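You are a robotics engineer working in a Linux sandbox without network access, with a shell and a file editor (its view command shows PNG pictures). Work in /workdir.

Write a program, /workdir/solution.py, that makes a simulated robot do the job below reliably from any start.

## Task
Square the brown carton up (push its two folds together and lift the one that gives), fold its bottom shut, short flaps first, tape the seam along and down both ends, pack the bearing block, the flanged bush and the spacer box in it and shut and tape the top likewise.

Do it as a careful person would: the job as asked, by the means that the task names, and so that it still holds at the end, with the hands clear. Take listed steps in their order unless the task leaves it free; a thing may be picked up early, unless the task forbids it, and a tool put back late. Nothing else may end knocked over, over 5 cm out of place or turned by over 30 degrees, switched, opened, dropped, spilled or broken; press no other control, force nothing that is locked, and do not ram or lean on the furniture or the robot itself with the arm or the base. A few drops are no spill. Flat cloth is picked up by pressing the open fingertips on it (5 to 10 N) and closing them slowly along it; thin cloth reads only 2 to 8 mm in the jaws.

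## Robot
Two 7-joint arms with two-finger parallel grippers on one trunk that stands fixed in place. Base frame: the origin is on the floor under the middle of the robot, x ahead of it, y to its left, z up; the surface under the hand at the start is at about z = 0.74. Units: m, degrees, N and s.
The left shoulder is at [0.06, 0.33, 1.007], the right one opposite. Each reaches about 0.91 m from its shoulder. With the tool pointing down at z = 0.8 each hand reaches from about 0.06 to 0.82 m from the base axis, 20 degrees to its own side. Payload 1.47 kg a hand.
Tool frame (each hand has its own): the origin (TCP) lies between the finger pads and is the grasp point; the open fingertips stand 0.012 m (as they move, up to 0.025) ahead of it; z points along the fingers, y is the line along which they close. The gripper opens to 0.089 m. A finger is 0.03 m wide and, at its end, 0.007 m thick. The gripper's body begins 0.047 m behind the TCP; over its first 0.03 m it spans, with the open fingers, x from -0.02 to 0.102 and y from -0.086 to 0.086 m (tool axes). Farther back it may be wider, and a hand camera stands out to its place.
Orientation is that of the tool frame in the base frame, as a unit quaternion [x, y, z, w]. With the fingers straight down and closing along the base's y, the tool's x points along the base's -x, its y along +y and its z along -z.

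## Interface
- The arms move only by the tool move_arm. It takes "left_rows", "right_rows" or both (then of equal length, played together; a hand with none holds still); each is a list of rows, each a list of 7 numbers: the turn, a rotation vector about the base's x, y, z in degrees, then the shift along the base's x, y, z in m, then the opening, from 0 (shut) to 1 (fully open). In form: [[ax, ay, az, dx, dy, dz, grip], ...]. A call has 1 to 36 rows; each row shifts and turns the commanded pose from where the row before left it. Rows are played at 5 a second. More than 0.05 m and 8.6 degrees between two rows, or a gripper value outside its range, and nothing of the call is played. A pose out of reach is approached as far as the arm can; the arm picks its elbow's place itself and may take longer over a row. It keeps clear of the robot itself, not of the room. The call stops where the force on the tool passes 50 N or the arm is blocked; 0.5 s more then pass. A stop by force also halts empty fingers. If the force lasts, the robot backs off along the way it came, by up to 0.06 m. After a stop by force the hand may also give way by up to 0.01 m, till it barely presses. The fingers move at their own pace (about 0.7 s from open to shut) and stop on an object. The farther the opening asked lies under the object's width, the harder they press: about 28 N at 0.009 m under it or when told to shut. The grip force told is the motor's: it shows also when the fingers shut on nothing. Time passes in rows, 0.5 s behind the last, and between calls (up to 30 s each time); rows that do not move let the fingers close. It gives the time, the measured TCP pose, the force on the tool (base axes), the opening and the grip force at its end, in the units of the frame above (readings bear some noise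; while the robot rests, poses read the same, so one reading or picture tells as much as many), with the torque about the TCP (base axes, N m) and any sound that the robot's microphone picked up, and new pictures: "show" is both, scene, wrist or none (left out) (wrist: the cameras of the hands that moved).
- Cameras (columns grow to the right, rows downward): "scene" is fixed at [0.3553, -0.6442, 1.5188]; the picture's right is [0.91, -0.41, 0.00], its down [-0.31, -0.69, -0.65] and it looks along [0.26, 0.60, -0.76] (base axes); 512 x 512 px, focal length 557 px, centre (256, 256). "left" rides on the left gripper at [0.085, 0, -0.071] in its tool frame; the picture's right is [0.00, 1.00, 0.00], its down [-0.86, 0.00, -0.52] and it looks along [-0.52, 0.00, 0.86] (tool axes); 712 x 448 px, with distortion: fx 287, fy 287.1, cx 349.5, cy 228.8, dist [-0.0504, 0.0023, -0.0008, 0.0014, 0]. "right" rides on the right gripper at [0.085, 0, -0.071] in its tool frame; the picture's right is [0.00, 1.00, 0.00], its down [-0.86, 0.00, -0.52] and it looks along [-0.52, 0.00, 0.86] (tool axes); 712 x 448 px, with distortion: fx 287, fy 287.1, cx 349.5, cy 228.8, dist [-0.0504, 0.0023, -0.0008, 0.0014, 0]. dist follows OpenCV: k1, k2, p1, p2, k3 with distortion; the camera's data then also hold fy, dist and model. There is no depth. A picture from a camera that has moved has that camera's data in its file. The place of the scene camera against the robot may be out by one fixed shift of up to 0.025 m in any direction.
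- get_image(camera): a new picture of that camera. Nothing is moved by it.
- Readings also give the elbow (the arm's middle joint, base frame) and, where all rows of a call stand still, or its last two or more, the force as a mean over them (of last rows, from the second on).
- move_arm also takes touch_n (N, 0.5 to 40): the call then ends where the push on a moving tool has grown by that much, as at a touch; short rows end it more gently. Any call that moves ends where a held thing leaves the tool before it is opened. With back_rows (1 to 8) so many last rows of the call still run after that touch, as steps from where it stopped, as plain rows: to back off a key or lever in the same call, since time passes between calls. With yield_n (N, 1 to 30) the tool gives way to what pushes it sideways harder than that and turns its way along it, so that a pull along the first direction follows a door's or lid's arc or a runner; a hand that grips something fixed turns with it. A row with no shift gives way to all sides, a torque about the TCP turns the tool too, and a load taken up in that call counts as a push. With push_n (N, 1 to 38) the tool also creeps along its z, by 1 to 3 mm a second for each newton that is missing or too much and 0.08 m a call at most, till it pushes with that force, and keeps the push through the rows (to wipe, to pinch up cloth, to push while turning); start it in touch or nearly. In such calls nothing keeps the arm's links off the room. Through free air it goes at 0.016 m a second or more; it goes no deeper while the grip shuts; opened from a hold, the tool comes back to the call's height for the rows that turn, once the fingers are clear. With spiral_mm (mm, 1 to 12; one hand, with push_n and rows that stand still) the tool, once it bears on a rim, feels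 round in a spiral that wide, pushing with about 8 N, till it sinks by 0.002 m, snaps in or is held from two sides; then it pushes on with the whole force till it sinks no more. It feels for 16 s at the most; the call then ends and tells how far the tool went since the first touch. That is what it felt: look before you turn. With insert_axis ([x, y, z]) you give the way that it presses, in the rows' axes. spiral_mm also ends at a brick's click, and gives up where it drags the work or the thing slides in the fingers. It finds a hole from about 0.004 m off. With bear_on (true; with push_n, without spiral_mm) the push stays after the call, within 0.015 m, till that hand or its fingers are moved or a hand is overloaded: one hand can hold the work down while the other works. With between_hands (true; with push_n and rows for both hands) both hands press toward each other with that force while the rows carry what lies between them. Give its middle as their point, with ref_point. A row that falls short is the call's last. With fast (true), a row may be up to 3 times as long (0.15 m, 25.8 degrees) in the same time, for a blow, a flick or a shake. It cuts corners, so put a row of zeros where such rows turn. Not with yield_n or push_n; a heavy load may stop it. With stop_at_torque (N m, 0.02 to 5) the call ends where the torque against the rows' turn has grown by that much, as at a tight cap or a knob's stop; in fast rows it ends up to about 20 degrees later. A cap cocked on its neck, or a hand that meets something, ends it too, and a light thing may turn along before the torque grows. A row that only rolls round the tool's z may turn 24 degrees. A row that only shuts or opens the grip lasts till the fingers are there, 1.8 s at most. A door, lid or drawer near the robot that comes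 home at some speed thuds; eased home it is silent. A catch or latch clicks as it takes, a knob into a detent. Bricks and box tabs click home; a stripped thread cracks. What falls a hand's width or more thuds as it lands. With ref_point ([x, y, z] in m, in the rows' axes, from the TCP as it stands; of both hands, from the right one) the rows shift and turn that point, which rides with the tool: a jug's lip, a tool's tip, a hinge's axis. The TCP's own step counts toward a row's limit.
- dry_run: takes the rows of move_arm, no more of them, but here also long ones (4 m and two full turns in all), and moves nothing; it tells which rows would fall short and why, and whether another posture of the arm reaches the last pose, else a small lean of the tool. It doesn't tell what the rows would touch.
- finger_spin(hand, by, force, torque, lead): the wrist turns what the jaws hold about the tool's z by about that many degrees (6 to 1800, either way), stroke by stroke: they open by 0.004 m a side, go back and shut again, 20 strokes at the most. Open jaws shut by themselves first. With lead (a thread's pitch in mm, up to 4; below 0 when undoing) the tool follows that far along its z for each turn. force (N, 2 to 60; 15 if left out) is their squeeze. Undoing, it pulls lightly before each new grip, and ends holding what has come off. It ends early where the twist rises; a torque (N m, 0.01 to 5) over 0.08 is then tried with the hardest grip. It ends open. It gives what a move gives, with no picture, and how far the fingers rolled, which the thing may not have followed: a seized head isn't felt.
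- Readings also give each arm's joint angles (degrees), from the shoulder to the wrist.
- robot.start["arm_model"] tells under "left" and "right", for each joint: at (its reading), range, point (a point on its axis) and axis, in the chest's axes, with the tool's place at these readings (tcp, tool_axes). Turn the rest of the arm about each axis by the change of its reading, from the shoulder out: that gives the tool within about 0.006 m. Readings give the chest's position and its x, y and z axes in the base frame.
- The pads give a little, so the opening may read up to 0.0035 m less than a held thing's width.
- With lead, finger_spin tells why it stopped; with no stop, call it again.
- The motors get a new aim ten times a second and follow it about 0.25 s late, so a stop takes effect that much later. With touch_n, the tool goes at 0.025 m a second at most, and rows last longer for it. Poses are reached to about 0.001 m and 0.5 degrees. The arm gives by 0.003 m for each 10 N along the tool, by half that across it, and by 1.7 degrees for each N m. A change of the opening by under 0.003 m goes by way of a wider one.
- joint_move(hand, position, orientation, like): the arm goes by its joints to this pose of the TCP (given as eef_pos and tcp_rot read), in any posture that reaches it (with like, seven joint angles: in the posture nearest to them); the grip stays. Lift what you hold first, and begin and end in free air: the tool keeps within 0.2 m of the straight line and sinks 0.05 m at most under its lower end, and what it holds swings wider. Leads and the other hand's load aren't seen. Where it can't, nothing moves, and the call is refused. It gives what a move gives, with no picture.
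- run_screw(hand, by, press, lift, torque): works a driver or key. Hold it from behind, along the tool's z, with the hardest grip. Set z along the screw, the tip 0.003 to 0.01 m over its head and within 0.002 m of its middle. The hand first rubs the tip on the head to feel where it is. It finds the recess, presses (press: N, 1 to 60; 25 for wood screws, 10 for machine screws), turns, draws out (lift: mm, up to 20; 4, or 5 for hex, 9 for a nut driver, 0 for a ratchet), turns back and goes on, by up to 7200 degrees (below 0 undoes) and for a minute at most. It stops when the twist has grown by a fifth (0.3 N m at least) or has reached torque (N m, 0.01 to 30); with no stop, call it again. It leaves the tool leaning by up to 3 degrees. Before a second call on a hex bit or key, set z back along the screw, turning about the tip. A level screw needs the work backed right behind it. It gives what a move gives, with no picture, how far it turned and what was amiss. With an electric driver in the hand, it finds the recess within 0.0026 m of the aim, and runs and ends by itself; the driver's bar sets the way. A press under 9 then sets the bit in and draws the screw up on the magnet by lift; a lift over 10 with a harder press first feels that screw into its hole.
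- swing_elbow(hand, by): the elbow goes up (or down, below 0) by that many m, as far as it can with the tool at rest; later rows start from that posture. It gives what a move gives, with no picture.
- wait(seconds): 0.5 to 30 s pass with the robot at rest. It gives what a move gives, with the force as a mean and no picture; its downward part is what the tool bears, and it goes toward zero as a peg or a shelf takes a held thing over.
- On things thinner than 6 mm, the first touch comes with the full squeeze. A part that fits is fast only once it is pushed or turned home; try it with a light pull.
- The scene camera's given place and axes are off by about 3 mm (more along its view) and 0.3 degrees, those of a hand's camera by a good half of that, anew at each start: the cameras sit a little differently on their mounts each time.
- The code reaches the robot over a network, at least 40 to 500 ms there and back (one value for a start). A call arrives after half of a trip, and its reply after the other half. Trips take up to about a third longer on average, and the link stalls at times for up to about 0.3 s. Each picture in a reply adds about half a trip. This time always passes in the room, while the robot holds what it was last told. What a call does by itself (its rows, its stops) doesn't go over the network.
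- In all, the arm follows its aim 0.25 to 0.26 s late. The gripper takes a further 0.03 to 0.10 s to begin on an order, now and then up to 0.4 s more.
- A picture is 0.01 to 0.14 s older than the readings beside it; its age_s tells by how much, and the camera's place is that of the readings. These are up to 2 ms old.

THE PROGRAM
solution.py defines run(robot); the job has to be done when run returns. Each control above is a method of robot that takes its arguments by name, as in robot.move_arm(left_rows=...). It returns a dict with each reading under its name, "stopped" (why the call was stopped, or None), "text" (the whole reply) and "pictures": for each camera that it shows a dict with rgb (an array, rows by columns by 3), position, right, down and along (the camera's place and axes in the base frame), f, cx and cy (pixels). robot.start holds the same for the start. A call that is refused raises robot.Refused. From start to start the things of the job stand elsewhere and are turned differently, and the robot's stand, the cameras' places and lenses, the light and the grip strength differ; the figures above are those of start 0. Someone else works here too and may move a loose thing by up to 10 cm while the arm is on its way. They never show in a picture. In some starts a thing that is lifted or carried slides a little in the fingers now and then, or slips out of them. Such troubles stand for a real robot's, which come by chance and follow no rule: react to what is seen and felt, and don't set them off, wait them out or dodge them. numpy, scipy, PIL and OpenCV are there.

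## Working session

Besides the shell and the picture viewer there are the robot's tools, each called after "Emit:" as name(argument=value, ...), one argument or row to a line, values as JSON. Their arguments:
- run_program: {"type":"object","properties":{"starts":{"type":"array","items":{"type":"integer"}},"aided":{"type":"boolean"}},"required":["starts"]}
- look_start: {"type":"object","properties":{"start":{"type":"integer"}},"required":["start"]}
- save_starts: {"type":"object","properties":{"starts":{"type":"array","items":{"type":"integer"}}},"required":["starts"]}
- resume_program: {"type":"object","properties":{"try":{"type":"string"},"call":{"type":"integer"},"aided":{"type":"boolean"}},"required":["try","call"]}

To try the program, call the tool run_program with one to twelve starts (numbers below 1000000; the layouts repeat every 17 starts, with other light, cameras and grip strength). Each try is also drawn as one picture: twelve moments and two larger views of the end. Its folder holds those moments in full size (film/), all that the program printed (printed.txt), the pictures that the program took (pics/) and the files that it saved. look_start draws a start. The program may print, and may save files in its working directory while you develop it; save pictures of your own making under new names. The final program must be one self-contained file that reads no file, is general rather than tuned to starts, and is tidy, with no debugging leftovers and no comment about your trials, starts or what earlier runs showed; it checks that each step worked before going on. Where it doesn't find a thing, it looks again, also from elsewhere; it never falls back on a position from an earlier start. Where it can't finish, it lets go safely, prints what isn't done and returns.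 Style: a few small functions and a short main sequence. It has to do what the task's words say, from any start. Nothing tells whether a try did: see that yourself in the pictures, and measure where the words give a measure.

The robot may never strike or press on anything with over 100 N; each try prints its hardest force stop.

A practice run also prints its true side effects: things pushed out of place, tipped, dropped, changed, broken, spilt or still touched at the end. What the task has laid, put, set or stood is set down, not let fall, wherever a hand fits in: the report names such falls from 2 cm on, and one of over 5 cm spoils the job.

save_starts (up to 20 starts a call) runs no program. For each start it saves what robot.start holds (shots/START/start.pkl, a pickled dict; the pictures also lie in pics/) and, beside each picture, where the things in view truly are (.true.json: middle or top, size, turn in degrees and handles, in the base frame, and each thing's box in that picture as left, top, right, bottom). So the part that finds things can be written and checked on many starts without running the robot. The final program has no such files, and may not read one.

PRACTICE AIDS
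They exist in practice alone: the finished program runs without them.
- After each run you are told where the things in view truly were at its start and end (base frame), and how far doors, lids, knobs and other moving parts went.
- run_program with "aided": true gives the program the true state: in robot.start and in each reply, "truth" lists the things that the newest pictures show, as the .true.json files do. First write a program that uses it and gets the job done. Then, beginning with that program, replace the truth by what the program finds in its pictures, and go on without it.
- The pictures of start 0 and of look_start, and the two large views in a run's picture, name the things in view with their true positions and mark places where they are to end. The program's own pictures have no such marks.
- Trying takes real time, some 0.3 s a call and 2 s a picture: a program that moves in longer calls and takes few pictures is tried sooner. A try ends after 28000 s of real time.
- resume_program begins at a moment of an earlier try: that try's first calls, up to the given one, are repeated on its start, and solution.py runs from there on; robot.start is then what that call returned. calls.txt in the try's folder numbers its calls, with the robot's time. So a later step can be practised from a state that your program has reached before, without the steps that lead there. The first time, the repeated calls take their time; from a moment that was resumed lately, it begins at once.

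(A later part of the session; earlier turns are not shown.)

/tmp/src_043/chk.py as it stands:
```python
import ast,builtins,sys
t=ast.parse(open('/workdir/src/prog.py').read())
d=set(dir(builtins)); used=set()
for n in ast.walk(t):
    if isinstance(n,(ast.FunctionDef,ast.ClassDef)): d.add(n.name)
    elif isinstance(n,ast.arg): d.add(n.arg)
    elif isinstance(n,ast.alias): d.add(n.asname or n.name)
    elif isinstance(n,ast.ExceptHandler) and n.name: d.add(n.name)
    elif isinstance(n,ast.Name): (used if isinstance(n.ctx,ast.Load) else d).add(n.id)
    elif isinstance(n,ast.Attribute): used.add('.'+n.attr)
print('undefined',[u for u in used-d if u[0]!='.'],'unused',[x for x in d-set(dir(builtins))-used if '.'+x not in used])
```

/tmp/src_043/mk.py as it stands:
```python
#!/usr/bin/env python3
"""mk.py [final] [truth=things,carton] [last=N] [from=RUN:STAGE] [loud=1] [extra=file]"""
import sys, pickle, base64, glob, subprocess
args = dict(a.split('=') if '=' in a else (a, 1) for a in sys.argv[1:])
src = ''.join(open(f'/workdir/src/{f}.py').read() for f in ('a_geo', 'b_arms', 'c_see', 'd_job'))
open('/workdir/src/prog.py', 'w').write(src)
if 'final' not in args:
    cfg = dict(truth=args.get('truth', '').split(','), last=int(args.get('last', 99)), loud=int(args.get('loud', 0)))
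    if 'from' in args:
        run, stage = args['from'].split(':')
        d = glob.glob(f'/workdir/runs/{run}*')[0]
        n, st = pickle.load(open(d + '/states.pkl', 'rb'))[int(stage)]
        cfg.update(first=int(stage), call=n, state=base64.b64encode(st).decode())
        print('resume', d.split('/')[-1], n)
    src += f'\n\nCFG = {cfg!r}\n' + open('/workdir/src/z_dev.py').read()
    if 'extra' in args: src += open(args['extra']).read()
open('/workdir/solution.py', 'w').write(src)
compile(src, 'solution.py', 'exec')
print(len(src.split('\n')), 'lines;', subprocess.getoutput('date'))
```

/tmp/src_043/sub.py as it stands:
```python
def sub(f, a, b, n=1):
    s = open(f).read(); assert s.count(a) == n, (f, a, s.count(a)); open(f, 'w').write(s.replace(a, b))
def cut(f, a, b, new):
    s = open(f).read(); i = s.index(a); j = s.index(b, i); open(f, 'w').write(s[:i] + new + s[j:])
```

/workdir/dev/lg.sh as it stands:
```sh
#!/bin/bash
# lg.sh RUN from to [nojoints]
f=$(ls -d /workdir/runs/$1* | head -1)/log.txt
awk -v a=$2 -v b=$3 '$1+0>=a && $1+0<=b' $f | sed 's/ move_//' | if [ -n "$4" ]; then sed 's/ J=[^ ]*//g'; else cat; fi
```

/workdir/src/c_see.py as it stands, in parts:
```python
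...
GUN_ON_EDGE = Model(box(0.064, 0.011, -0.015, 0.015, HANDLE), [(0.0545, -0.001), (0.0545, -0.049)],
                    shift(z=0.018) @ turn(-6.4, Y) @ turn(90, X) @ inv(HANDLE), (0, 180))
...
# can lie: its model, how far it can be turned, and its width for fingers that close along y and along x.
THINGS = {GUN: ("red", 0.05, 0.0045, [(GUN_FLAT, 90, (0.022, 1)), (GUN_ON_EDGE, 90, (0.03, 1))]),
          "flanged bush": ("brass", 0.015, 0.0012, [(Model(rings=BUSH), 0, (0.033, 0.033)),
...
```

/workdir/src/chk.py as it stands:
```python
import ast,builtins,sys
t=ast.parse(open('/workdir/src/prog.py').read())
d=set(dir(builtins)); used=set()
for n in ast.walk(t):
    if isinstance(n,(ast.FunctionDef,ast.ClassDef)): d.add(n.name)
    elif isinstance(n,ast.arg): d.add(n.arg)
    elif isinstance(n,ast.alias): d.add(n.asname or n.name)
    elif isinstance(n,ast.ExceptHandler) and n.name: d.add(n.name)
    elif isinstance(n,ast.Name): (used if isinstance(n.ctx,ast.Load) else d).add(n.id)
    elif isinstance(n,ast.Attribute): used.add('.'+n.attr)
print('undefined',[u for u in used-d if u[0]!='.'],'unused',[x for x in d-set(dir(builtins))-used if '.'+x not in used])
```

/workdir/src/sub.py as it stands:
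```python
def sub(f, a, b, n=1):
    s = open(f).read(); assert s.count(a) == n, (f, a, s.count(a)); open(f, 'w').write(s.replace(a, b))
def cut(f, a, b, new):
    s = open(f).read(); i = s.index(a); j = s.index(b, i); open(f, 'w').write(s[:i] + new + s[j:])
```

```bash
cd /workdir/src && ../dev/lg.sh 046 200 250 1 | cut -c1-220 | sed 's/|l p=[^|]*|/|/' | head -60; ./mk.py; python3 chk.py; cat z_dev.py
```

```text
200 t=392 pick:506/locate:463 |r p=[0.46,-0.429,0.887] e=[0,0,0],0 F=[-0.0,0.0,0.1] w=89.0/0.1
201 t=392 get_i pick:506/locate:463
202 t=394 pick:508/take:209 |r p=[0.462,-0.43,0.827] e=[1,0,0],0 F=[0.3,1.1,0.2] w=56.0/0.0
203 t=397 pick:508/take:210 |r p=[0.461,-0.429,0.776] e=[-1,1,-1],0 F=[-0.4,-0.5,-0.4] w=56.0/0.0
204 t=398 pick:508/take:211 |r p=[0.46,-0.429,0.777] e=[-1,1,0],0 F=[0.0,0.4,0.1] w=33.8/27.3
205 t=401 tape:825/take_gun:790 |r p=[0.464,-0.4,0.786] e=[-2,0,-1],0 F=[-0.6,0.4,-4.4] w=33.8/28.2
206 t=403 tape:825/take_gun:792 |r p=[0.464,-0.4,0.786] e=[-1,0,-1],0 F=[0.0,0.2,-0.4] w=53.6/0.0
207 t=406 tape:825/take_gun:793 |r p=[0.443,-0.381,0.83] e=[0,-1,0],0 F=[0.0,-0.1,0.2] w=53.6/0.0
208 t=407 let_go:911 |r p=[0.442,-0.381,0.83] e=[-1,-1,0],0 F=[-0.1,0.1,0.1] w=53.6/0.0
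209 t=410 let_go:912 |r p=[0.443,-0.381,1.049] e=[0,-1,-1],0 F=[-0.1,0.0,-0.2] w=53.6/0.0
210 t=411 let_go:911 |l p=[0.491,0.065,0.946] e=[2,-1,9],1 F=[-2.6,0.2,15.7] w=45.6/3.3
211 t=412 let_go:912 |l p=[0.489,0.066,0.982] e=[0,0,0],0 F=[-0.9,-0.3,1.2] w=44.6/0.5 STOP row 4 (left hand): the held thing left the tool; the comman
212 t=414 wait let_go:912
213 t=414 let_go:912 |r p=[0.443,-0.38,1.05] e=[0,0,0],0 F=[0.4,-0.1,0.6] w=53.6/0.1
214 t=416 let_go:912 |l p=[0.489,0.067,1.1] e=[-1,1,0],0 F=[-0.6,0.1,-0.2] w=44.0/0.1
215 t=420 see_carton:484 |r p=[0.481,-0.266,1.082] e=[-34,-95,-26],35 F=[-0.3,-0.1,-0.3] w=88.8/0.1 ERR ERR LIM ERR TEXT ['right hand out of reach, a
216 t=421 wait see_carton:484
217 t=424 joint see_carton:486 |l p=[0.515,0.25,1.108] e=[0,0,0],0 F=[0.7,-0.1,0.2] w=88.8/0.1
218 t=429 joint see_carton:486 |r p=[0.515,-0.172,1.109] e=[0,0,0],0 F=[0.5,0.5,-1.0] w=88.2/0.2
219 t=430 see_carton:487 |r p=[0.515,-0.172,1.108] e=[0,0,0],0 F=[0.1,0.0,0.3] w=88.2/0.1
220 t=430 get_i see_carton:487
221 t=430 get_i see_carton:487
222 t=435 joint tape:820 |r p=[0.711,-0.024,1.146] e=[0,0,0],0 F=[0.5,-0.4,-0.6] w=88.2/0.1
223 t=440 tape:821 |l p=[0.494,0.066,0.998] e=[0,0,0],0 F=[-0.5,-0.6,0.4] w=88.8/0.0
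224 t=442 tape:822 |l p=[0.496,0.064,0.943] e=[2,-2,5],0 F=[-0.5,-1.4,7.7] w=90.4/3.0
225 t=443 tape:823 |l p=[0.49,0.065,0.947] e=[1,-3,5],0 F=[-0.1,0.2,8.3] w=45.8/3.7
226 t=444 tape:824/bear_down:802 |l p=[0.49,0.065,0.946] e=[1,-2,9],0 F=[-6.5,1.8,18.0] w=45.8/3.5
227 t=450 take_gun:787/pick:505 |r p=[0.461,-0.432,0.886] e=[0,-2,-1],0 F=[0.4,-0.7,-0.1] w=89.1/0.1
228 t=450 pick:506/locate:463 |r p=[0.461,-0.432,0.886] e=[0,-2,-1],0 F=[0.1,-0.2,0.1] w=88.5/0.1
229 t=450 get_i pick:506/locate:463
230 t=454 take_gun:787/pick:510 |r p=[0.458,-0.432,1.014] e=[-3,-2,-2],0 F=[0.2,-0.1,0.2] w=88.5/0.0
231 t=456 take_gun:787/pick:505 |r p=[0.493,-0.415,0.879] e=[-2,-3,-2],0 F=[0.2,0.3,-0.2] w=88.5/0.0
232 t=457 pick:506/locate:463 |r p=[0.493,-0.415,0.88] e=[-2,-3,-1],0 F=[-0.2,-0.1,-0.2] w=88.5/0.0
233 t=457 get_i pick:506/locate:463
234 t=459 pick:508/take:209 |r p=[0.494,-0.414,0.82] e=[-1,-2,-1],0 F=[0.1,0.1,-0.1] w=47.8/0.0
235 t=462 pick:508/take:210 |r p=[0.495,-0.415,0.77] e=[0,-2,-1],0 F=[0.1,0.1,0.2] w=47.8/0.1
236 t=463 pick:508/take:211 |r p=[0.495,-0.415,0.771] e=[0,-2,0],0 F=[-0.1,0.2,1.2] w=22.2/28.1
237 t=467 tape:825/take_gun:796 |r p=[0.495,-0.413,0.991] e=[0,-1,0],0 F=[0.0,-0.7,-3.4] w=22.2/28.1
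238 t=469 tape:826 |r p=[0.58,-0.254,1.052] e=[0,0,0],0 F=[-1.1,1.2,-1.0] w=0.0/22.5 heard thud STOP row 10 (right hand): the held thing left the tool; the 
239 t=470 wait tape:826 |l p=[0.492,0.065,0.949] e=[0,0,0],0 F=[-0.8,0.7,6.4] w=44.3/1.2
240 t=472 let_go:911 |r p=[0.58,-0.256,1.052] e=[0,0,-1],0 F=[-0.1,0.0,-0.1] w=26.8/0.1
241 t=473 let_go:912 |r p=[0.579,-0.257,1.101] e=[-1,-1,-2],0 F=[0.6,-0.5,0.6] w=26.8/0.1
242 t=474 let_go:911 |l p=[0.492,0.065,0.949] e=[0,0,0],0 F=[-1.0,0.4,6.2] w=44.3/0.4
243 t=476 let_go:912 |l p=[0.491,0.065,1.097] e=[-1,0,-3],0 F=[-1.1,0.2,-0.1] w=44.0/0.0
244 t=481 see_carton:484 |r p=[0.514,-0.172,1.107] e=[-1,-1,-1],0 F=[-0.5,0.0,0.0] w=88.9/0.1
245 t=482 joint see_carton:486 |l p=[0.515,0.249,1.108] e=[0,0,0],0 F=[0.2,0.2,0.0] w=88.2/0.0
246 t=483 joint see_carton:486 |r p=[0.515,-0.172,1.108] e=[0,0,0],0 F=[-0.6,-0.1,-1.1] w=88.9/0.1
247 t=484 see_carton:487 |r p=[0.515,-0.171,1.108] e=[0,0,0],0 F=[0.2,-0.3,0.1] w=88.9/0.0
248 t=484 get_i see_carton:487
249 t=484 get_i see_carton:487
250 t=489 joint tape:820 |r p=[0.712,-0.025,1.146] e=[0,0,0],0 F=[-1.4,-0.4,0.7] w=88.9/0.1
1130 lines; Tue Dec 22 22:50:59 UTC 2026
undefined [] unused ['__init__', '_', 'run']


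# ================================================================ DEV
import pickle, sys, base64, traceback, time as _time
np.set_printoptions(precision=4, suppress=True, linewidth=200)
FL = ["left bottom flap", "right bottom flap", "front bottom flap", "back bottom flap", "left top flap", "right top flap", "front top flap", "back top flap"]
LIM = np.array([[-175, 175], [-116, 118], [-175, 175], [-3, 181], [-175, 175], [-95, 178], [-175, 175]])


class Spy:
    def __init__(s, robot):
        s.r, s.start, s.Refused, s.n, s.truth, s.t, s.looks, s.arms = robot, robot.start, robot.Refused, CFG.get("call", 0), {}, robot.start.get("time", 0), [], None
        s.log = open("log.txt", "w")

    def where(s):
        fs = [f for f in traceback.extract_stack() if f.name not in ("move", "play", "go", "both", "call", "where", "look", "reposture", "attempt", "traced", "<lambda>", "<listcomp>")]
        return "/".join(f"{f.name}:{f.lineno}" for f in fs[-2:] if f.name != "run")

    def __getattr__(s, name):
        def call(**kw):
            s.n += 1
            r = getattr(s.r, name)(**kw)
            s.t = r.get("time") or s.t
            t = r.get("truth")
            for x in ((t["things"] if isinstance(t, dict) else t) if t else []):
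                s.truth[x["name"]] = dict(x, t=s.t, n=s.n)
            line = f"{s.n} t={s.t:.0f} {name[:5]} {s.where()}"
            flag = ""
            if "left_eef_pos" in r:
                for h in SIDE:
                    if h + "_rows" in kw or kw.get("hand") == h or norm(r[h + "_force"]) > 3:
                        T = pose(r[h + "_eef_pos"], Rotation.from_quat(r[h + "_tcp_rot"]).as_matrix())
                        e = step(s.arms.goal[h], T) * (name == "move_arm" and not r["stopped"])
                        F = np.array(r.get(h + "_mean force", r[h + "_force"]))
                        q = np.array(r[h + "_joint angles"])
                        line += f" |{h[0]} p={np.round(T[:3, 3], 3).tolist()} e={np.round(e[3:] * 1000).astype(int).tolist()},{norm(e[:3]):.0f} F={F.round(1).tolist()} w={r[h + '_width'] * 1000:.1f}/{r[h + '_finger_force']:.1f} J={np.round(q).astype(int).tolist()}".replace(", ", ",")
                        if norm(e[3:]) > 0.005 + 0.001 * norm(F) and not r["stopped"] or norm(e[:3]) > 5: flag += " ERR"
                        if np.minimum(q - LIM[:, 0], LIM[:, 1] - q).min() < 6: flag += " LIM"
                        if norm(F) > 28: flag += " FORCE"
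                hd = r["text"].partition("heard: ")[2].partition("\n")[0]
                if hd: line += " heard " + hd
                if hd.replace("rip", "").replace("snap", "").strip(", "): flag += " SOUND"
                if r["stopped"]:
                    line += " STOP " + r["stopped"][11:70]
                    if "as was asked" not in r["stopped"] and ("left the tool" not in r["stopped"] or any(h + " hand" in r["stopped"] for h in s.arms.loads)): flag += " STOP"
            if "out of reach" in r["text"]: flag += " ERR"
            if "ERR" in flag and not r["stopped"]: flag += " TEXT " + repr([l for l in r["text"].split("\n") if not l.startswith(("left_", "right_", "chest", "time"))])[:300]
            s.log.write(line + flag + "\n"); s.log.flush()
            for p in (r.get("pictures") or {}).values(): p["n"] = s.n
            return r
        return call

    def fresh(s):
        return {k: x for k, x in s.truth.items() if x["n"] >= s.n - 1}

    def state(s):
        T = s.fresh()
        g = lambda n: f"{T['brown carton ' + n]['now']:.0f}" if "brown carton " + n in T else "?"
        return " ".join(["walls", g("left wall"), g("right wall"), g("back wall"), "bot"] + [g(n) for n in FL[:4]] + ["top"] + [g(n) for n in FL[4:]])


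_print = print
def print(*a):
    _print(*a)
    SPY.log.write(" ".join(map(str, a)) + "\n"); SPY.log.flush()


def true_carton(T, shape, guess):
    if shape == "flat":
        if "brown carton" in T:
            c = T["brown carton"]
            return shift(*c["centre"][:2], TABLE) @ turn(c["yaw"] + 90), 0
        a, b = np.array(T["brown carton left bottom flap"]["pivot"]), np.array(T["brown carton back bottom flap"]["pivot"])
        ax = np.array(T["brown carton left wall"]["axis"])
        return shift(*a[:2], TABLE) @ aim(UP, -ax) @ shift(0.047, -0.025), 0
    loc = {"brown carton": [0, 0, -0.07675], "brown carton back wall": [0, 0, 0.07675], "brown carton left wall": [0, 0.10175, 0], "brown carton right wall": [0, -0.10175, 0]}
    P, Q = [], []
    for n, x in T.items():
        if n in loc:
            P.append(loc[n]); Q.append(x["centre"])
        elif n.endswith("flap") and n.startswith("brown"):
            w, e = n.split()[2:4]
            s = 1 if e == "top" else -1
            P.append({"left": [s * .047, .1, 0], "right": [s * .047, -.1, 0], "front": [s * .0505, 0, -.075], "back": [s * .0505, 0, .075]}[w]); Q.append(x["pivot"])
    P, Q = np.array(P), np.array(Q)
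    R = Rotation.align_vectors(Q - Q.mean(0), P - P.mean(0))[0].as_matrix()
    c = Q.mean(0) - R @ P.mean(0)
    axes = np.c_[R, -R].T
    return shift(c[0], c[1], guess[2, 3]) @ aim(UP, axes[np.argmax(axes @ guess[:3, 0])]), (round(c[2] - guess[2, 3], 4), round(np.degrees(np.arccos(min(1, axes[:, 2].max()))), 1))


def true_thing(T, name):
    x = T.get("red tape gun" if name == "tape gun" else name)
    if x is None: return None
    if name == "tape gun": return pose(x["centre"]) @ turn(x["yaw"]) @ shift(0.035, 0.011, -0.029)
    return shift(*x["centre"][:2], TABLE) @ turn(0 if "bush" in name else x["yaw"])


def fmt(T):
    return "None" if T is None else f"({T[0, 3]:.3f},{T[1, 3]:.3f},{heading(T):.1f})"


def dif(A, B, sym=360):
    if A is None or B is None: return "n/a"
    D = inv(A) @ B
    return f"[{D[0, 3] * 1000:.1f},{D[1, 3] * 1000:.1f},{(heading(D) + sym / 2) % sym - sym / 2:.1f}]"


_find, _find_carton, _fit, _vinit, _gih, _roll = find, find_carton, Model.fit, View.__init__, gun_in_hand, Roller.roll
SC = []
def log(*a): SPY.log.write(" ".join(map(str, a)).replace("np.float64", "") + "\n"); SPY.log.flush()
def fit(*a):
    r = _fit(*a); SC.append(round(float(r[0]), 2)); return r
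def vinit(self, picture, brown):
    _vinit(self, picture, brown); self.n = picture["n"]
def roll(self, *a):
    r = _roll(self, *a); log("  rolled", a[-1], "rips", r, "offset", (self.offset * 1000).round(1)); return r
Model.fit, View.__init__, Roller.roll = fit, vinit, roll
def gun_in_hand(view, e):
    g = _gih(view, e); log("  inhand", ((inv(e @ ROLLER) @ g @ ROLLER)[:3, 3] * 1000).round(1), step(e, g)[:3].round(1), SC[-1]); return g


def find(views, name):
    SC.clear()
    v = _find(views, name)
    t = true_thing(SPY.fresh(), name)
    SPY.looks.append(dict(kind=name, n=SPY.n, ns=[w.n for w in views], truth=SPY.fresh(), got=v))
    log("  see", SPY.n, name, "true", fmt(t), "vis", fmt(v and v[0]), v and v[1], dif(t, v and v[0], 180), sorted(SC)[::-1][:3])
    return v


def find_carton(views, shape, guess, wide):
    v = _find_carton(views, shape, guess, wide)
    try:
        t, extra = true_carton(SPY.fresh(), shape, guess)
    except Exception:
        t, extra = None, ""
    SPY.looks.append(dict(kind="carton", shape=shape, guess=guess, n=SPY.n, ns=[w.n for w in views], truth=SPY.fresh(), true=t, got=v))
    log(f"  carton {SPY.n} {shape}: score {SC[-1]} off plan {dif(guess, v)}", f"err {dif(t, v)} {extra} {SPY.state()}" if t is not None else "")
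    return v


def peek(*cams):
    for cam in cams:
        SPY.get_image(camera=cam)
    print("  peek", SPY.n, SPY.state())


def run(robot):
    global SPY
    SPY = Spy(robot)
    if "state" in CFG:
        job, arms = Job.__new__(Job), Arms.__new__(Arms)
        job.__dict__, arms.__dict__ = pickle.loads(base64.b64decode(CFG["state"]))
        job.arms, arms.robot = arms, SPY
    else:
        job = Job(SPY)
    SPY.arms = job.arms
    states = {}
    def keep(i):
        a = {k: v for k, v in job.arms.__dict__.items() if k != "robot"}
        a["reply"] = {k: v for k, v in a["reply"].items() if k not in ("pictures", "truth")}
        states[i] = (SPY.n, pickle.dumps(({k: v for k, v in job.__dict__.items() if k != "arms"}, a)))
    def traced(job, do, *a):
        try:
            do(job, *a)
        except (Trouble, robot.Refused) as e:
            print("TROUBLE", SPY.n, STEPS[i][0], repr(e)[:160], [f"{f.name}:{f.lineno}" for f in traceback.extract_tb(e.__traceback__)][1:3])
            raise
    try:
        for i in range(CFG.get("first", 0), min(len(STEPS), CFG.get("last", 99) + 1)):
            keep(i)
            log(f"S{i} {STEPS[i][0]} call {SPY.n} t={SPY.t:.0f}" + (f" work {fmt(job.work)}" if i == 1 else ""))
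            e = attempt(job, traced, *STEPS[i][1:])
            if e:
                print("GAVE UP", i, STEPS[i][0], e); break
        else:
            keep(i + 1)
            print(f"DONE call {SPY.n} t={SPY.t:.0f}")
    except Exception:
        print(traceback.format_exc()[-900:])
    pickle.dump(states, open("states.pkl", "wb")); pickle.dump(SPY.looks, open("looks.pkl", "wb"))
```

```bash
cd /workdir/src && python3 - <<'E'
from sub import *
sub('c_see.py','(GUN_ON_EDGE, 90, (0.03, 1))','(GUN_ON_EDGE, 90, (0.033, 1))')
E
./mk.py; python3 chk.py
```

```text
1130 lines; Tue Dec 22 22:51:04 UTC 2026
undefined [] unused ['__init__', '_', 'run']
```

Emit:
run_program(
  starts=[14,26,32,34,35,36,41,42,45,50,37,38],
  aided=true,
)

```text
start 14: the program ran to its end; ended at 963 s after 449 calls; force stops 0; side effects: none; picture: runs/047_start14/film.png
truly, at the start (base frame, m): brown carton middle [0.557, -0.066, 0.742], turned -73.0 degrees; bearing block middle [0.399, 0.179, 0.753], turned 112.0 degrees; brown carton inside top [0.514, -0.078, 0.818], turned -73.0 degrees; flanged bush middle [0.575, 0.095, 0.755], turned 80.0 degrees; spacer box middle [0.542, 0.192, 0.755], turned -43.0 degrees; brown carton left bottom flap middle [0.469, -0.066, 0.748], turned to 0.0 degrees (shut 90.0, open 0.0); brown carton front bottom flap middle [0.472, -0.091, 0.742], turned to 0.0 degrees (shut 90.0, open 0.0); brown carton back bottom flap middle [0.515, -0.234, 0.751], turned to 0.0 degrees (shut 90.0, open 0.0); brown carton left wall middle [0.55, -0.041, 0.748], turned to 2.0 degrees (shut 90.0, open 0.0); brown carton back wall middle [0.6, -0.209, 0.751], turned to 178.0 degrees (shut 90.0, open 0.0); brown carton left top flap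 middle [0.631, -0.017, 0.748], turned to 0.0 degrees (shut 90.0, open 0.0); brown carton front top flap middle [0.642, -0.04, 0.742], turned to 0.0 degrees (shut 90.0, open 0.0); brown carton back top flap middle [0.685, -0.184, 0.751], turned to 0.0 degrees (shut 90.0, open 0.0)
truly, at the end (base frame, m): brown carton middle [0.537, -0.072, 0.792], turned 158.0 degrees; brown carton front top flap middle [0.551, -0.037, 0.843], turned to 90.2 degrees (shut 90.0, open 0.0); brown carton back top flap middle [0.579, 0.036, 0.843], turned to 90.2 degrees (shut 90.0, open 0.0); brown carton right top flap middle [0.506, 0.024, 0.839], turned to 89.9 degrees (shut 90.0, open 0.0); brown carton left top flap middle [0.624, -0.025, 0.839], turned to 89.9 degrees (shut 90.0, open 0.0); brown carton back wall middle [0.593, 0.071, 0.792], turned to 90.7 degrees (shut 90.0, open 0.0); brown carton right wall middle [0.471, 0.038, 0.792], turned to 89.3 degrees (shut 90.0, open 0.0); brown carton left wall middle [0.66, -0.038, 0.792], turned to 89.3 degrees (shut 90.0, open 0.0)
truly, parts that move: brown carton left bottom flap turns from 90 (shut) to 0 (open) degrees: 0 at the start, 0 to 117.9 on the way, 89.7 at the end; brown carton front bottom flap turns from 90 (shut) to 0 (open) degrees: 0 at the start, -1.5 to 90.3 on the way, 90 at the end; brown carton back bottom flap turns from 90 (shut) to 0 (open) degrees: 0 at the start, -1.5 to 90.3 on the way, 90 at the end; brown carton left wall turns from 90 (shut) to 0 (open) degrees: 2 at the start, 2 to 111.6 on the way, 89.3 at the end; brown carton back wall turns from 90 (shut) to 0 (open) degrees: 178 at the start, 68.4 to 178 on the way, 90.7 at the end; brown carton left top flap turns from 90 (shut) to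 0 (open) degrees: 0 at the start, 0 to 113.4 on the way, 89.9 at the end; brown carton front top flap turns from 90 (shut) to 0 (open) degrees: 0 at the start, -0.9 to 90.3 on the way, 90.2 at the end; brown carton back top flap turns from 90 (shut) to 0 (open) degrees: 0 at the start, -0.8 to 90.3 on the way, 90.2 at the end
DONE call 449 t=963

start 26: the program ran to its end; ended at 966 s after 468 calls; force stops 0; side effects: none; picture: runs/047_start26/film.png
truly, at the start (base frame, m): brown carton middle [0.578, -0.019, 0.742], turned -118.0 degrees; bearing block middle [0.649, 0.303, 0.753], turned -60.0 degrees; brown carton inside top [0.539, 0.002, 0.818], turned -118.0 degrees; flanged bush middle [0.397, 0.287, 0.755], turned -172.0 degrees; spacer box middle [0.624, 0.175, 0.755], turned -163.0 degrees; brown carton back bottom flap middle [0.43, -0.11, 0.751], turned to 0.0 degrees (shut 90.0, open 0.0); brown carton right bottom flap middle [0.421, -0.134, 0.744], turned to -0.0 degrees (shut 90.0, open 0.0); brown carton back wall middle [0.508, -0.151, 0.751], turned to 178.0 degrees (shut 90.0, open 0.0); brown carton right wall middle [0.496, -0.174, 0.744], turned to 2.0 degrees (shut 90.0, open 0.0); brown carton back top flap middle [0.586, -0.193, 0.751], turned to 0.0 degrees (shut 90.0, open 0.0); brown carton right top flap middle [0.571, -0.213, 0.744], turned to -0.0 degrees (shut 90.0, open 0.0); brown carton left bottom flap middle [0.515, 0.043, 0.748], turned to 0.0 degrees (shut 90.0, open 0.0); brown carton front bottom flap middle [0.5, 0.023, 0.742], turned to 0.0 degrees (shut 90.0, open 0.0); brown carton left wall middle [0.59, 0.003, 0.748], turned to 2.0 degrees (shut 90.0, open 0.0); brown carton front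 top flap middle [0.657, -0.061, 0.742], turned to 0.0 degrees (shut 90.0, open 0.0); red tape gun middle [0.562, -0.359, 0.769], turned -3.0 degrees
truly, at the end (base frame, m): brown carton middle [0.531, -0.036, 0.792], turned 158.0 degrees; brown carton front top flap middle [0.546, -0.001, 0.843], turned to 90.2 degrees (shut 90.0, open 0.0); brown carton back top flap middle [0.573, 0.072, 0.843], turned to 90.2 degrees (shut 90.0, open 0.0); brown carton right top flap middle [0.5, 0.06, 0.839], turned to 89.9 degrees (shut 90.0, open 0.0); brown carton left top flap middle [0.618, 0.011, 0.839], turned to 89.9 degrees (shut 90.0, open 0.0); brown carton back wall middle [0.587, 0.107, 0.792], turned to 90.8 degrees (shut 90.0, open 0.0); brown carton right wall middle [0.465, 0.074, 0.792], turned to 89.2 degrees (shut 90.0, open 0.0); brown carton left wall middle [0.654, -0.003, 0.792], turned to 89.2 degrees (shut 90.0, open 0.0); red tape gun middle [0.561, -0.366, 0.769], turned 1.0 degrees
truly, parts that move: brown carton back bottom flap turns from 90 (shut) to 0 (open) degrees: 0 at the start, -1.5 to 90.3 on the way, 90 at the end; brown carton right bottom flap turns from 90 (shut) to 0 (open) degrees: -0 at the start, -0 to 113 on the way, 89.7 at the end; brown carton back wall turns from 90 (shut) to 0 (open) degrees: 178 at the start, 67.4 to 178 on the way, 90.8 at the end; brown carton right wall turns from 90 (shut) to 0 (open) degrees: 2 at the start, 2 to 112.6 on the way, 89.2 at the end; brown carton back top flap turns from 90 (shut) to 0 (open) degrees: 0 at the start, -0.4 to 90.3 on the way, 90.2 at the end; brown carton right top flap turns from 90 (shut) to 0 (open) degrees: -0 at the start, -0 to 111.9 on the way, 89.9 at the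 end; brown carton left bottom flap turns from 90 (shut) to 0 (open) degrees: 0 at the start, 0 to 117.4 on the way, 89.7 at the end; brown carton front bottom flap turns from 90 (shut) to 0 (open) degrees: 0 at the start, -1.5 to 90.3 on the way, 90 at the end
TROUBLE 39 make room Trouble('a thing slipped out of the fingers') ['make_room:557', 'park:548']
TROUBLE 283 pack the flanged bush Trouble('a thing slipped out of the fingers') ['pack:873', 'go:193']
DONE call 468 t=965

start 32: the program ran to its end; ended at 830 s after 392 calls; force stops 0; side effects: none; picture: runs/047_start32/film.png
truly, at the start (base frame, m): brown carton middle [0.446, -0.017, 0.742], turned -91.0 degrees; bearing block middle [0.451, 0.17, 0.753], turned -163.0 degrees; brown carton inside top [0.402, -0.016, 0.818], turned -91.0 degrees; flanged bush middle [0.58, 0.189, 0.755], turned -93.0 degrees; spacer box middle [0.65, 0.315, 0.755], turned 9.0 degrees; brown carton back wall middle [0.443, -0.167, 0.751], turned to 178.0 degrees (shut 90.0, open 0.0); brown carton right wall middle [0.443, -0.192, 0.744], turned to 2.0 degrees (shut 90.0, open 0.0); brown carton back bottom flap middle [0.354, -0.165, 0.751], turned to 0.0 degrees (shut 90.0, open 0.0); brown carton back top flap middle [0.532, -0.169, 0.751], turned to 0.0 degrees (shut 90.0, open 0.0); brown carton right bottom flap middle [0.358, -0.191, 0.744], turned to -0.0 degrees (shut 90.0, open 0.0); brown carton right top flap middle [0.528, -0.194, 0.744], turned to -0.0 degrees (shut 90.0, open 0.0); brown carton left wall middle [0.447, 0.008, 0.748], turned to 2.0 degrees (shut 90.0, open 0.0); brown carton front bottom flap middle [0.357, -0.016, 0.742], turned to 0.0 degrees (shut 90.0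, open 0.0); brown carton front top flap middle [0.535, -0.019, 0.742], turned to 0.0 degrees (shut 90.0, open 0.0); brown carton left bottom flap middle [0.362, 0.009, 0.748], turned to 0.0 degrees (shut 90.0, open 0.0); brown carton left top flap middle [0.532, 0.006, 0.748], turned to 0.0 degrees (shut 90.0, open 0.0)
truly, at the end (base frame, m): brown carton middle [0.412, 0.0, 0.792], turned 90.0 degrees; bearing block middle [0.449, 0.479, 0.753], turned -164.0 degrees; brown carton inside top [0.489, 0.0, 0.748], turned 90.0 degrees; flanged bush middle [0.449, 0.36, 0.755], turned 157.0 degrees; spacer box middle [0.571, 0.36, 0.755], turned 8.0 degrees; brown carton left top flap middle [0.489, -0.101, 0.877], turned to 0.0 degrees (shut 90.0, open 0.0); brown carton right top flap middle [0.489, 0.103, 0.877], turned to 0.7 degrees (shut 90.0, open 0.0); brown carton front top flap middle [0.412, 0.0, 0.881], turned to -0.2 degrees (shut 90.0, open 0.0); brown carton right wall middle [0.489, 0.103, 0.792], turned to 89.2 degrees (shut 90.0, open 0.0); brown carton back top flap middle [0.565, 0.002, 0.881], turned to 0.6 degrees (shut 90.0, open 0.0); brown carton left wall middle [0.489, -0.101, 0.792], turned to 89.2 degrees (shut 90.0, open 0.0); brown carton right bottom flap middle [0.49, 0.065, 0.746], turned to 89.7 degrees (shut 90.0, open 0.0); brown carton back wall middle [0.566, 0.002, 0.793], turned to 90.8 degrees (shut 90.0, open 0.0)
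truly, parts that move: brown carton back wall turns from 90 (shut) to 0 (open) degrees: 178 at the start, 68.3 to 178 on the way, 90.8 at the end; brown carton right wall turns from 90 (shut) to 0 (open) degrees: 2 at the start, 2 to 111.7 on the way, 89.2 at the end; brown carton back bottom flap turns from 90 (shut) to 0 (open) degrees: 0 at the start, -1.5 to 90.3 on the way, 89.9 at the end; brown carton back top flap turns from 90 (shut) to 0 (open) degrees: 0 at the start, -0.6 to 3.1 on the way, 0.6 at the end; brown carton right bottom flap turns from 90 (shut) to 0 (open) degrees: -0 at the start, -0 to 114 on the way, 89.7 at the end; brown carton right top flap turns from 90 (shut) to 0 (open) degrees: -0 at the start, -0 to 0.7 on the way, 0.7 at the end; brown carton left wall turns from 90 (shut) to 0 (open) degrees: 2 at the start, 2 to 111.7 on the way, 89.2 at the end; brown carton front bottom flap turns from 90 (shut) to 0 (open) degrees: 0 at the start, -1.5 to 90.3 on the way, 90 at the end
TROUBLE 284 pack the flanged bush Trouble('a thing slipped out of the fingers') ['pack:873', 'go:193']
TROUBLE 302 pack the flanged bush Trouble('a thing slipped out of the fingers') ['pack:873', 'go:193']
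TROUBLE 320 pack the flanged bush Trouble('a thing slipped out of the fingers') ['pack:873', 'go:193']
TROUBLE 333 pack the flanged bush Trouble('the flanged bush has strayed') ['pack:869', 'pick:507']
TROUBLE 388 pack the flanged bush Trouble('a thing slipped out of the fingers') ['pack:873', 'go:193']
GAVE UP 14 pack the flanged bush a thing slipped out of the fingers

start 34: the program ran to its end; ended at 1155 s after 593 calls; force stops 0; side effects: none; picture: runs/047_start34/film.png
truly, at the start (base frame, m): brown carton middle [0.596, -0.143, 0.742], turned -96.0 degrees; bearing block middle [0.726, 0.14, 0.753], turned -59.0 degrees; brown carton inside top [0.552, -0.138, 0.818], turned -96.0 degrees; flanged bush middle [0.668, 0.048, 0.755], turned 69.0 degrees; spacer box middle [0.49, 0.099, 0.755], turned -81.0 degrees; brown carton back bottom flap middle [0.492, -0.283, 0.751], turned to 0.0 degrees (shut 90.0, open 0.0); brown carton right bottom flap middle [0.494, -0.308, 0.744], turned to -0.0 degrees (shut 90.0, open 0.0); brown carton left bottom flap middle [0.514, -0.109, 0.748], turned to 0.0 degrees (shut 90.0, open 0.0); brown carton front bottom flap middle [0.508, -0.134, 0.742], turned to 0.0 degrees (shut 90.0, open 0.0); brown carton back wall middle [0.581, -0.292, 0.751], turned to 178.0 degrees (shut 90.0, open 0.0); brown carton right wall middle [0.578, -0.317, 0.744], turned to 2.0 degrees (shut 90.0, open 0.0); brown carton left wall middle [0.599, -0.118, 0.748], turned to 2.0 degrees (shut 90.0, open 0.0); brown carton back top flap middle [0.669, -0.301, 0.751], turned to 0.0 degrees (shut 90.0, open 0.0); brown carton left top flap middle [0.683, -0.126, 0.748], turned to 0.0 degrees (shut 90.0,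 open 0.0); brown carton right top flap middle [0.663, -0.325, 0.744], turned to -0.0 degrees (shut 90.0, open 0.0); brown carton front top flap middle [0.684, -0.152, 0.742], turned to 0.0 degrees (shut 90.0, open 0.0)
truly, at the end (base frame, m): brown carton middle [0.536, -0.084, 0.792], turned 158.0 degrees; brown carton front top flap middle [0.551, -0.049, 0.843], turned to 90.2 degrees (shut 90.0, open 0.0); brown carton back top flap middle [0.577, 0.024, 0.843], turned to 90.2 degrees (shut 90.0, open 0.0); brown carton right top flap middle [0.505, 0.012, 0.839], turned to 89.9 degrees (shut 90.0, open 0.0); brown carton left top flap middle [0.623, -0.037, 0.839], turned to 89.9 degrees (shut 90.0, open 0.0); brown carton back wall middle [0.592, 0.059, 0.792], turned to 91.0 degrees (shut 90.0, open 0.0); brown carton right wall middle [0.47, 0.026, 0.792], turned to 89.0 degrees (shut 90.0, open 0.0); brown carton left wall middle [0.658, -0.05, 0.792], turned to 89.0 degrees (shut 90.0, open 0.0); leaflet middle [0.864, -0.205, 0.873], turned -86.0 degrees
truly, parts that move: brown carton back bottom flap turns from 90 (shut) to 0 (open) degrees: 0 at the start, -1.5 to 90.3 on the way, 90 at the end; brown carton right bottom flap turns from 90 (shut) to 0 (open) degrees: -0 at the start, -0 to 112.5 on the way, 89.7 at the end; brown carton left bottom flap turns from 90 (shut) to 0 (open) degrees: 0 at the start, 0 to 117.6 on the way, 89.7 at the end; brown carton front bottom flap turns from 90 (shut) to 0 (open) degrees: 0 at the start, -1.5 to 90.3 on the way, 90 at the end; brown carton back wall turns from 90 (shut) to 0 (open) degrees: 178 at the start, 69.2 to 178 on the way, 91 at the end; brown carton right wall turns from 90 (shut)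 to 0 (open) degrees: 2 at the start, 2 to 110.8 on the way, 89 at the end; brown carton left wall turns from 90 (shut) to 0 (open) degrees: 2 at the start, 2 to 110.8 on the way, 89 at the end; brown carton back top flap turns from 90 (shut) to 0 (open) degrees: 0 at the start, -0.6 to 90.3 on the way, 90.2 at the end
TROUBLE 295 pack the bearing block Trouble('the bearing block has strayed') ['pack:869', 'pick:507']
TROUBLE 375 pack the spacer box Trouble('something is in the way') ['pack:874', 'need:36']
TROUBLE 401 pack the spacer box Trouble('a thing slipped out of the fingers') ['pack:873', 'go:193']
TROUBLE 417 pack the spacer box Trouble('the spacer box has strayed') ['pack:869', 'pick:507']
DONE call 593 t=1155

start 35: the program ran to its end; ended at 1011 s after 439 calls; force stops 0; side effects: none; picture: runs/047_start35/film.png
truly, at the start (base frame, m): brown carton middle [0.66, -0.108, 0.742], turned -90.0 degrees; bearing block middle [0.745, 0.161, 0.753], turned -142.0 degrees; brown carton inside top [0.616, -0.108, 0.818], turned -90.0 degrees; flanged bush middle [0.544, 0.131, 0.755], turned -24.0 degrees; spacer box middle [0.529, 0.208, 0.755], turned -3.0 degrees; brown carton back bottom flap middle [0.572, -0.259, 0.751], turned to 0.0 degrees (shut 90.0, open 0.0); brown carton right bottom flap middle [0.576, -0.284, 0.744], turned to -0.0 degrees (shut 90.0, open 0.0); brown carton front bottom flap middle [0.571, -0.109, 0.742], turned to 0.0 degrees (shut 90.0, open 0.0); brown carton left bottom flap middle [0.575, -0.084, 0.748], turned to 0.0 degrees (shut 90.0, open 0.0); brown carton back wall middle [0.661, -0.258, 0.751], turned to 178.0 degrees (shut 90.0, open 0.0); brown carton right wall middle [0.661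, -0.283, 0.744], turned to 2.0 degrees (shut 90.0, open 0.0); brown carton left wall middle [0.66, -0.083, 0.748], turned to 2.0 degrees (shut 90.0, open 0.0); brown carton back top flap middle [0.75, -0.258, 0.751], turned to 0.0 degrees (shut 90.0, open 0.0); brown carton right top flap middle [0.746, -0.283, 0.744], turned to -0.0 degrees (shut 90.0, open 0.0); brown carton front top flap middle [0.749, -0.108, 0.742], turned to 0.0 degrees (shut 90.0, open 0.0); brown carton left top flap middle [0.745, -0.083, 0.748], turned to 0.0 degrees (shut 90.0, open 0.0)
truly, at the end (base frame, m): brown carton middle [0.566, -0.076, 0.792], turned 158.0 degrees; brown carton front top flap middle [0.581, -0.04, 0.843], turned to 90.2 degrees (shut 90.0, open 0.0); brown carton back top flap middle [0.608, 0.032, 0.843], turned to 90.2 degrees (shut 90.0, open 0.0); brown carton right top flap middle [0.535, 0.021, 0.839], turned to 89.9 degrees (shut 90.0, open 0.0); brown carton left top flap middle [0.653, -0.029, 0.839], turned to 89.9 degrees (shut 90.0, open 0.0); brown carton back wall middle [0.622, 0.068, 0.792], turned to 91.1 degrees (shut 90.0, open 0.0); brown carton right wall middle [0.5, 0.035, 0.792], turned to 88.9 degrees (shut 90.0, open 0.0); brown carton left wall middle [0.688, -0.043, 0.792], turned to 88.9 degrees (shut 90.0, open 0.0)
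truly, parts that move: brown carton back bottom flap turns from 90 (shut) to 0 (open) degrees: 0 at the start, -0.3 to 90.3 on the way, 90 at the end; brown carton right bottom flap turns from 90 (shut) to 0 (open) degrees: -0 at the start, -0 to 113.5 on the way, 89.7 at the end; brown carton front bottom flap turns from 90 (shut) to 0 (open) degrees: 0 at the start, -1.5 to 90.3 on the way, 90 at the end; brown carton left bottom flap turns from 90 (shut) to 0 (open) degrees: 0 at the start, 0 to 115.4 on the way, 89.7 at the end; brown carton back wall turns from 90 (shut) to 0 (open) degrees: 178 at the start, 67.2 to 178 on the way, 91.1 at the end; brown carton right wall turns from 90 (shut) to 0 (open) degrees: 2 at the start, 2 to 112.8 on the way, 88.9 at the end; brown carton left wall turns from 90 (shut) to 0 (open) degrees: 2 at the start, 2 to 112.8 on the way, 88.9 at the end; brown carton back top flap turns from 90 (shut) to 0 (open) degrees: 0 at the start, -0.2 to 90.3 on the way, 90.2 at the end
DONE call 439 t=1010

start 36: the program ran to its end; ended at 1000 s after 435 calls; force stops 0; side effects: none; picture: runs/047_start36/film.png
truly, at the start (base frame, m): brown carton middle [0.524, -0.146, 0.742], turned -90.0 degrees; bearing block middle [0.587, 0.088, 0.753], turned -56.0 degrees; brown carton inside top [0.479, -0.147, 0.818], turned -90.0 degrees; flanged bush middle [0.463, 0.086, 0.755], turned -140.0 degrees; spacer box middle [0.514, 0.005, 0.755], turned 6.0 degrees; brown carton back top flap middle [0.613, -0.296, 0.751], turned to 0.0 degrees (shut 90.0, open 0.0); brown carton back wall middle [0.525, -0.296, 0.751], turned to 178.0 degrees (shut 90.0, open 0.0); brown carton right top flap middle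 [0.61, -0.321, 0.744], turned to -0.0 degrees (shut 90.0, open 0.0); brown carton right wall middle [0.525, -0.322, 0.744], turned to 2.0 degrees (shut 90.0, open 0.0); brown carton back bottom flap middle [0.436, -0.297, 0.751], turned to 0.0 degrees (shut 90.0, open 0.0); brown carton front top flap middle [0.613, -0.146, 0.742], turned to 0.0 degrees (shut 90.0, open 0.0); brown carton right bottom flap middle [0.44, -0.322, 0.744], turned to -0.0 degrees (shut 90.0, open 0.0); brown carton left top flap middle [0.609, -0.121, 0.748], turned to 0.0 degrees (shut 90.0, open 0.0); brown carton left wall middle [0.524, -0.121, 0.748], turned to 2.0 degrees (shut 90.0, open 0.0); brown carton front bottom flap middle [0.435, -0.147, 0.742], turned to 0.0 degrees (shut 90.0, open 0.0); brown carton left bottom flap middle [0.439, -0.122, 0.748], turned to 0.0 degrees (shut 90.0, open 0.0)
truly, at the end (base frame, m): brown carton middle [0.532, -0.079, 0.792], turned 157.0 degrees; brown carton front top flap middle [0.547, -0.044, 0.843], turned to 90.2 degrees (shut 90.0, open 0.0); brown carton back top flap middle [0.574, 0.028, 0.843], turned to 90.2 degrees (shut 90.0, open 0.0); brown carton right top flap middle [0.502, 0.017, 0.839], turned to 89.9 degrees (shut 90.0, open 0.0); brown carton left top flap middle [0.619, -0.033, 0.839], turned to 89.9 degrees (shut 90.0, open 0.0); brown carton back wall middle [0.589, 0.064, 0.792], turned to 91.0 degrees (shut 90.0, open 0.0); brown carton right wall middle [0.467, 0.031, 0.792], turned to 89.0 degrees (shut 90.0, open 0.0); brown carton left wall middle [0.655, -0.047, 0.792], turned to 89.0 degrees (shut 90.0, open 0.0)
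truly, parts that move: brown carton back top flap turns from 90 (shut) to 0 (open) degrees: 0 at the start, -0.5 to 90.3 on the way, 90.2 at the end; brown carton back wall turns from 90 (shut) to 0 (open) degrees: 178 at the start, 69.3 to 178 on the way, 91 at the end; brown carton right top flap turns from 90 (shut) to 0 (open) degrees: -0 at the start, -0 to 112.5 on the way, 89.9 at the end; brown carton right wall turns from 90 (shut) to 0 (open) degrees: 2 at the start, 2 to 110.7 on the way, 89 at the end; brown carton back bottom flap turns from 90 (shut) to 0 (open) degrees: 0 at the start, -1.5 to 90.3 on the way, 90 at the end; brown carton front top flap turns from 90 (shut) to 0 (open) degrees: 0 at the start, -0.7 to 90.3 on the way, 90.2 at the end; brown carton right bottom flap turns from 90 (shut) to 0 (open) degrees: -0 at the start, -0 to 113.5 on the way, 89.7 at the end; brown carton left top flap turns from 90 (shut) to 0 (open) degrees: 0 at the start, 0 to 113.5 on the way, 89.9 at the end
DONE call 435 t=999

start 41: the program ran to its end; ended at 960 s after 440 calls; force stops 0; side effects: none; picture: runs/047_start41/film.png
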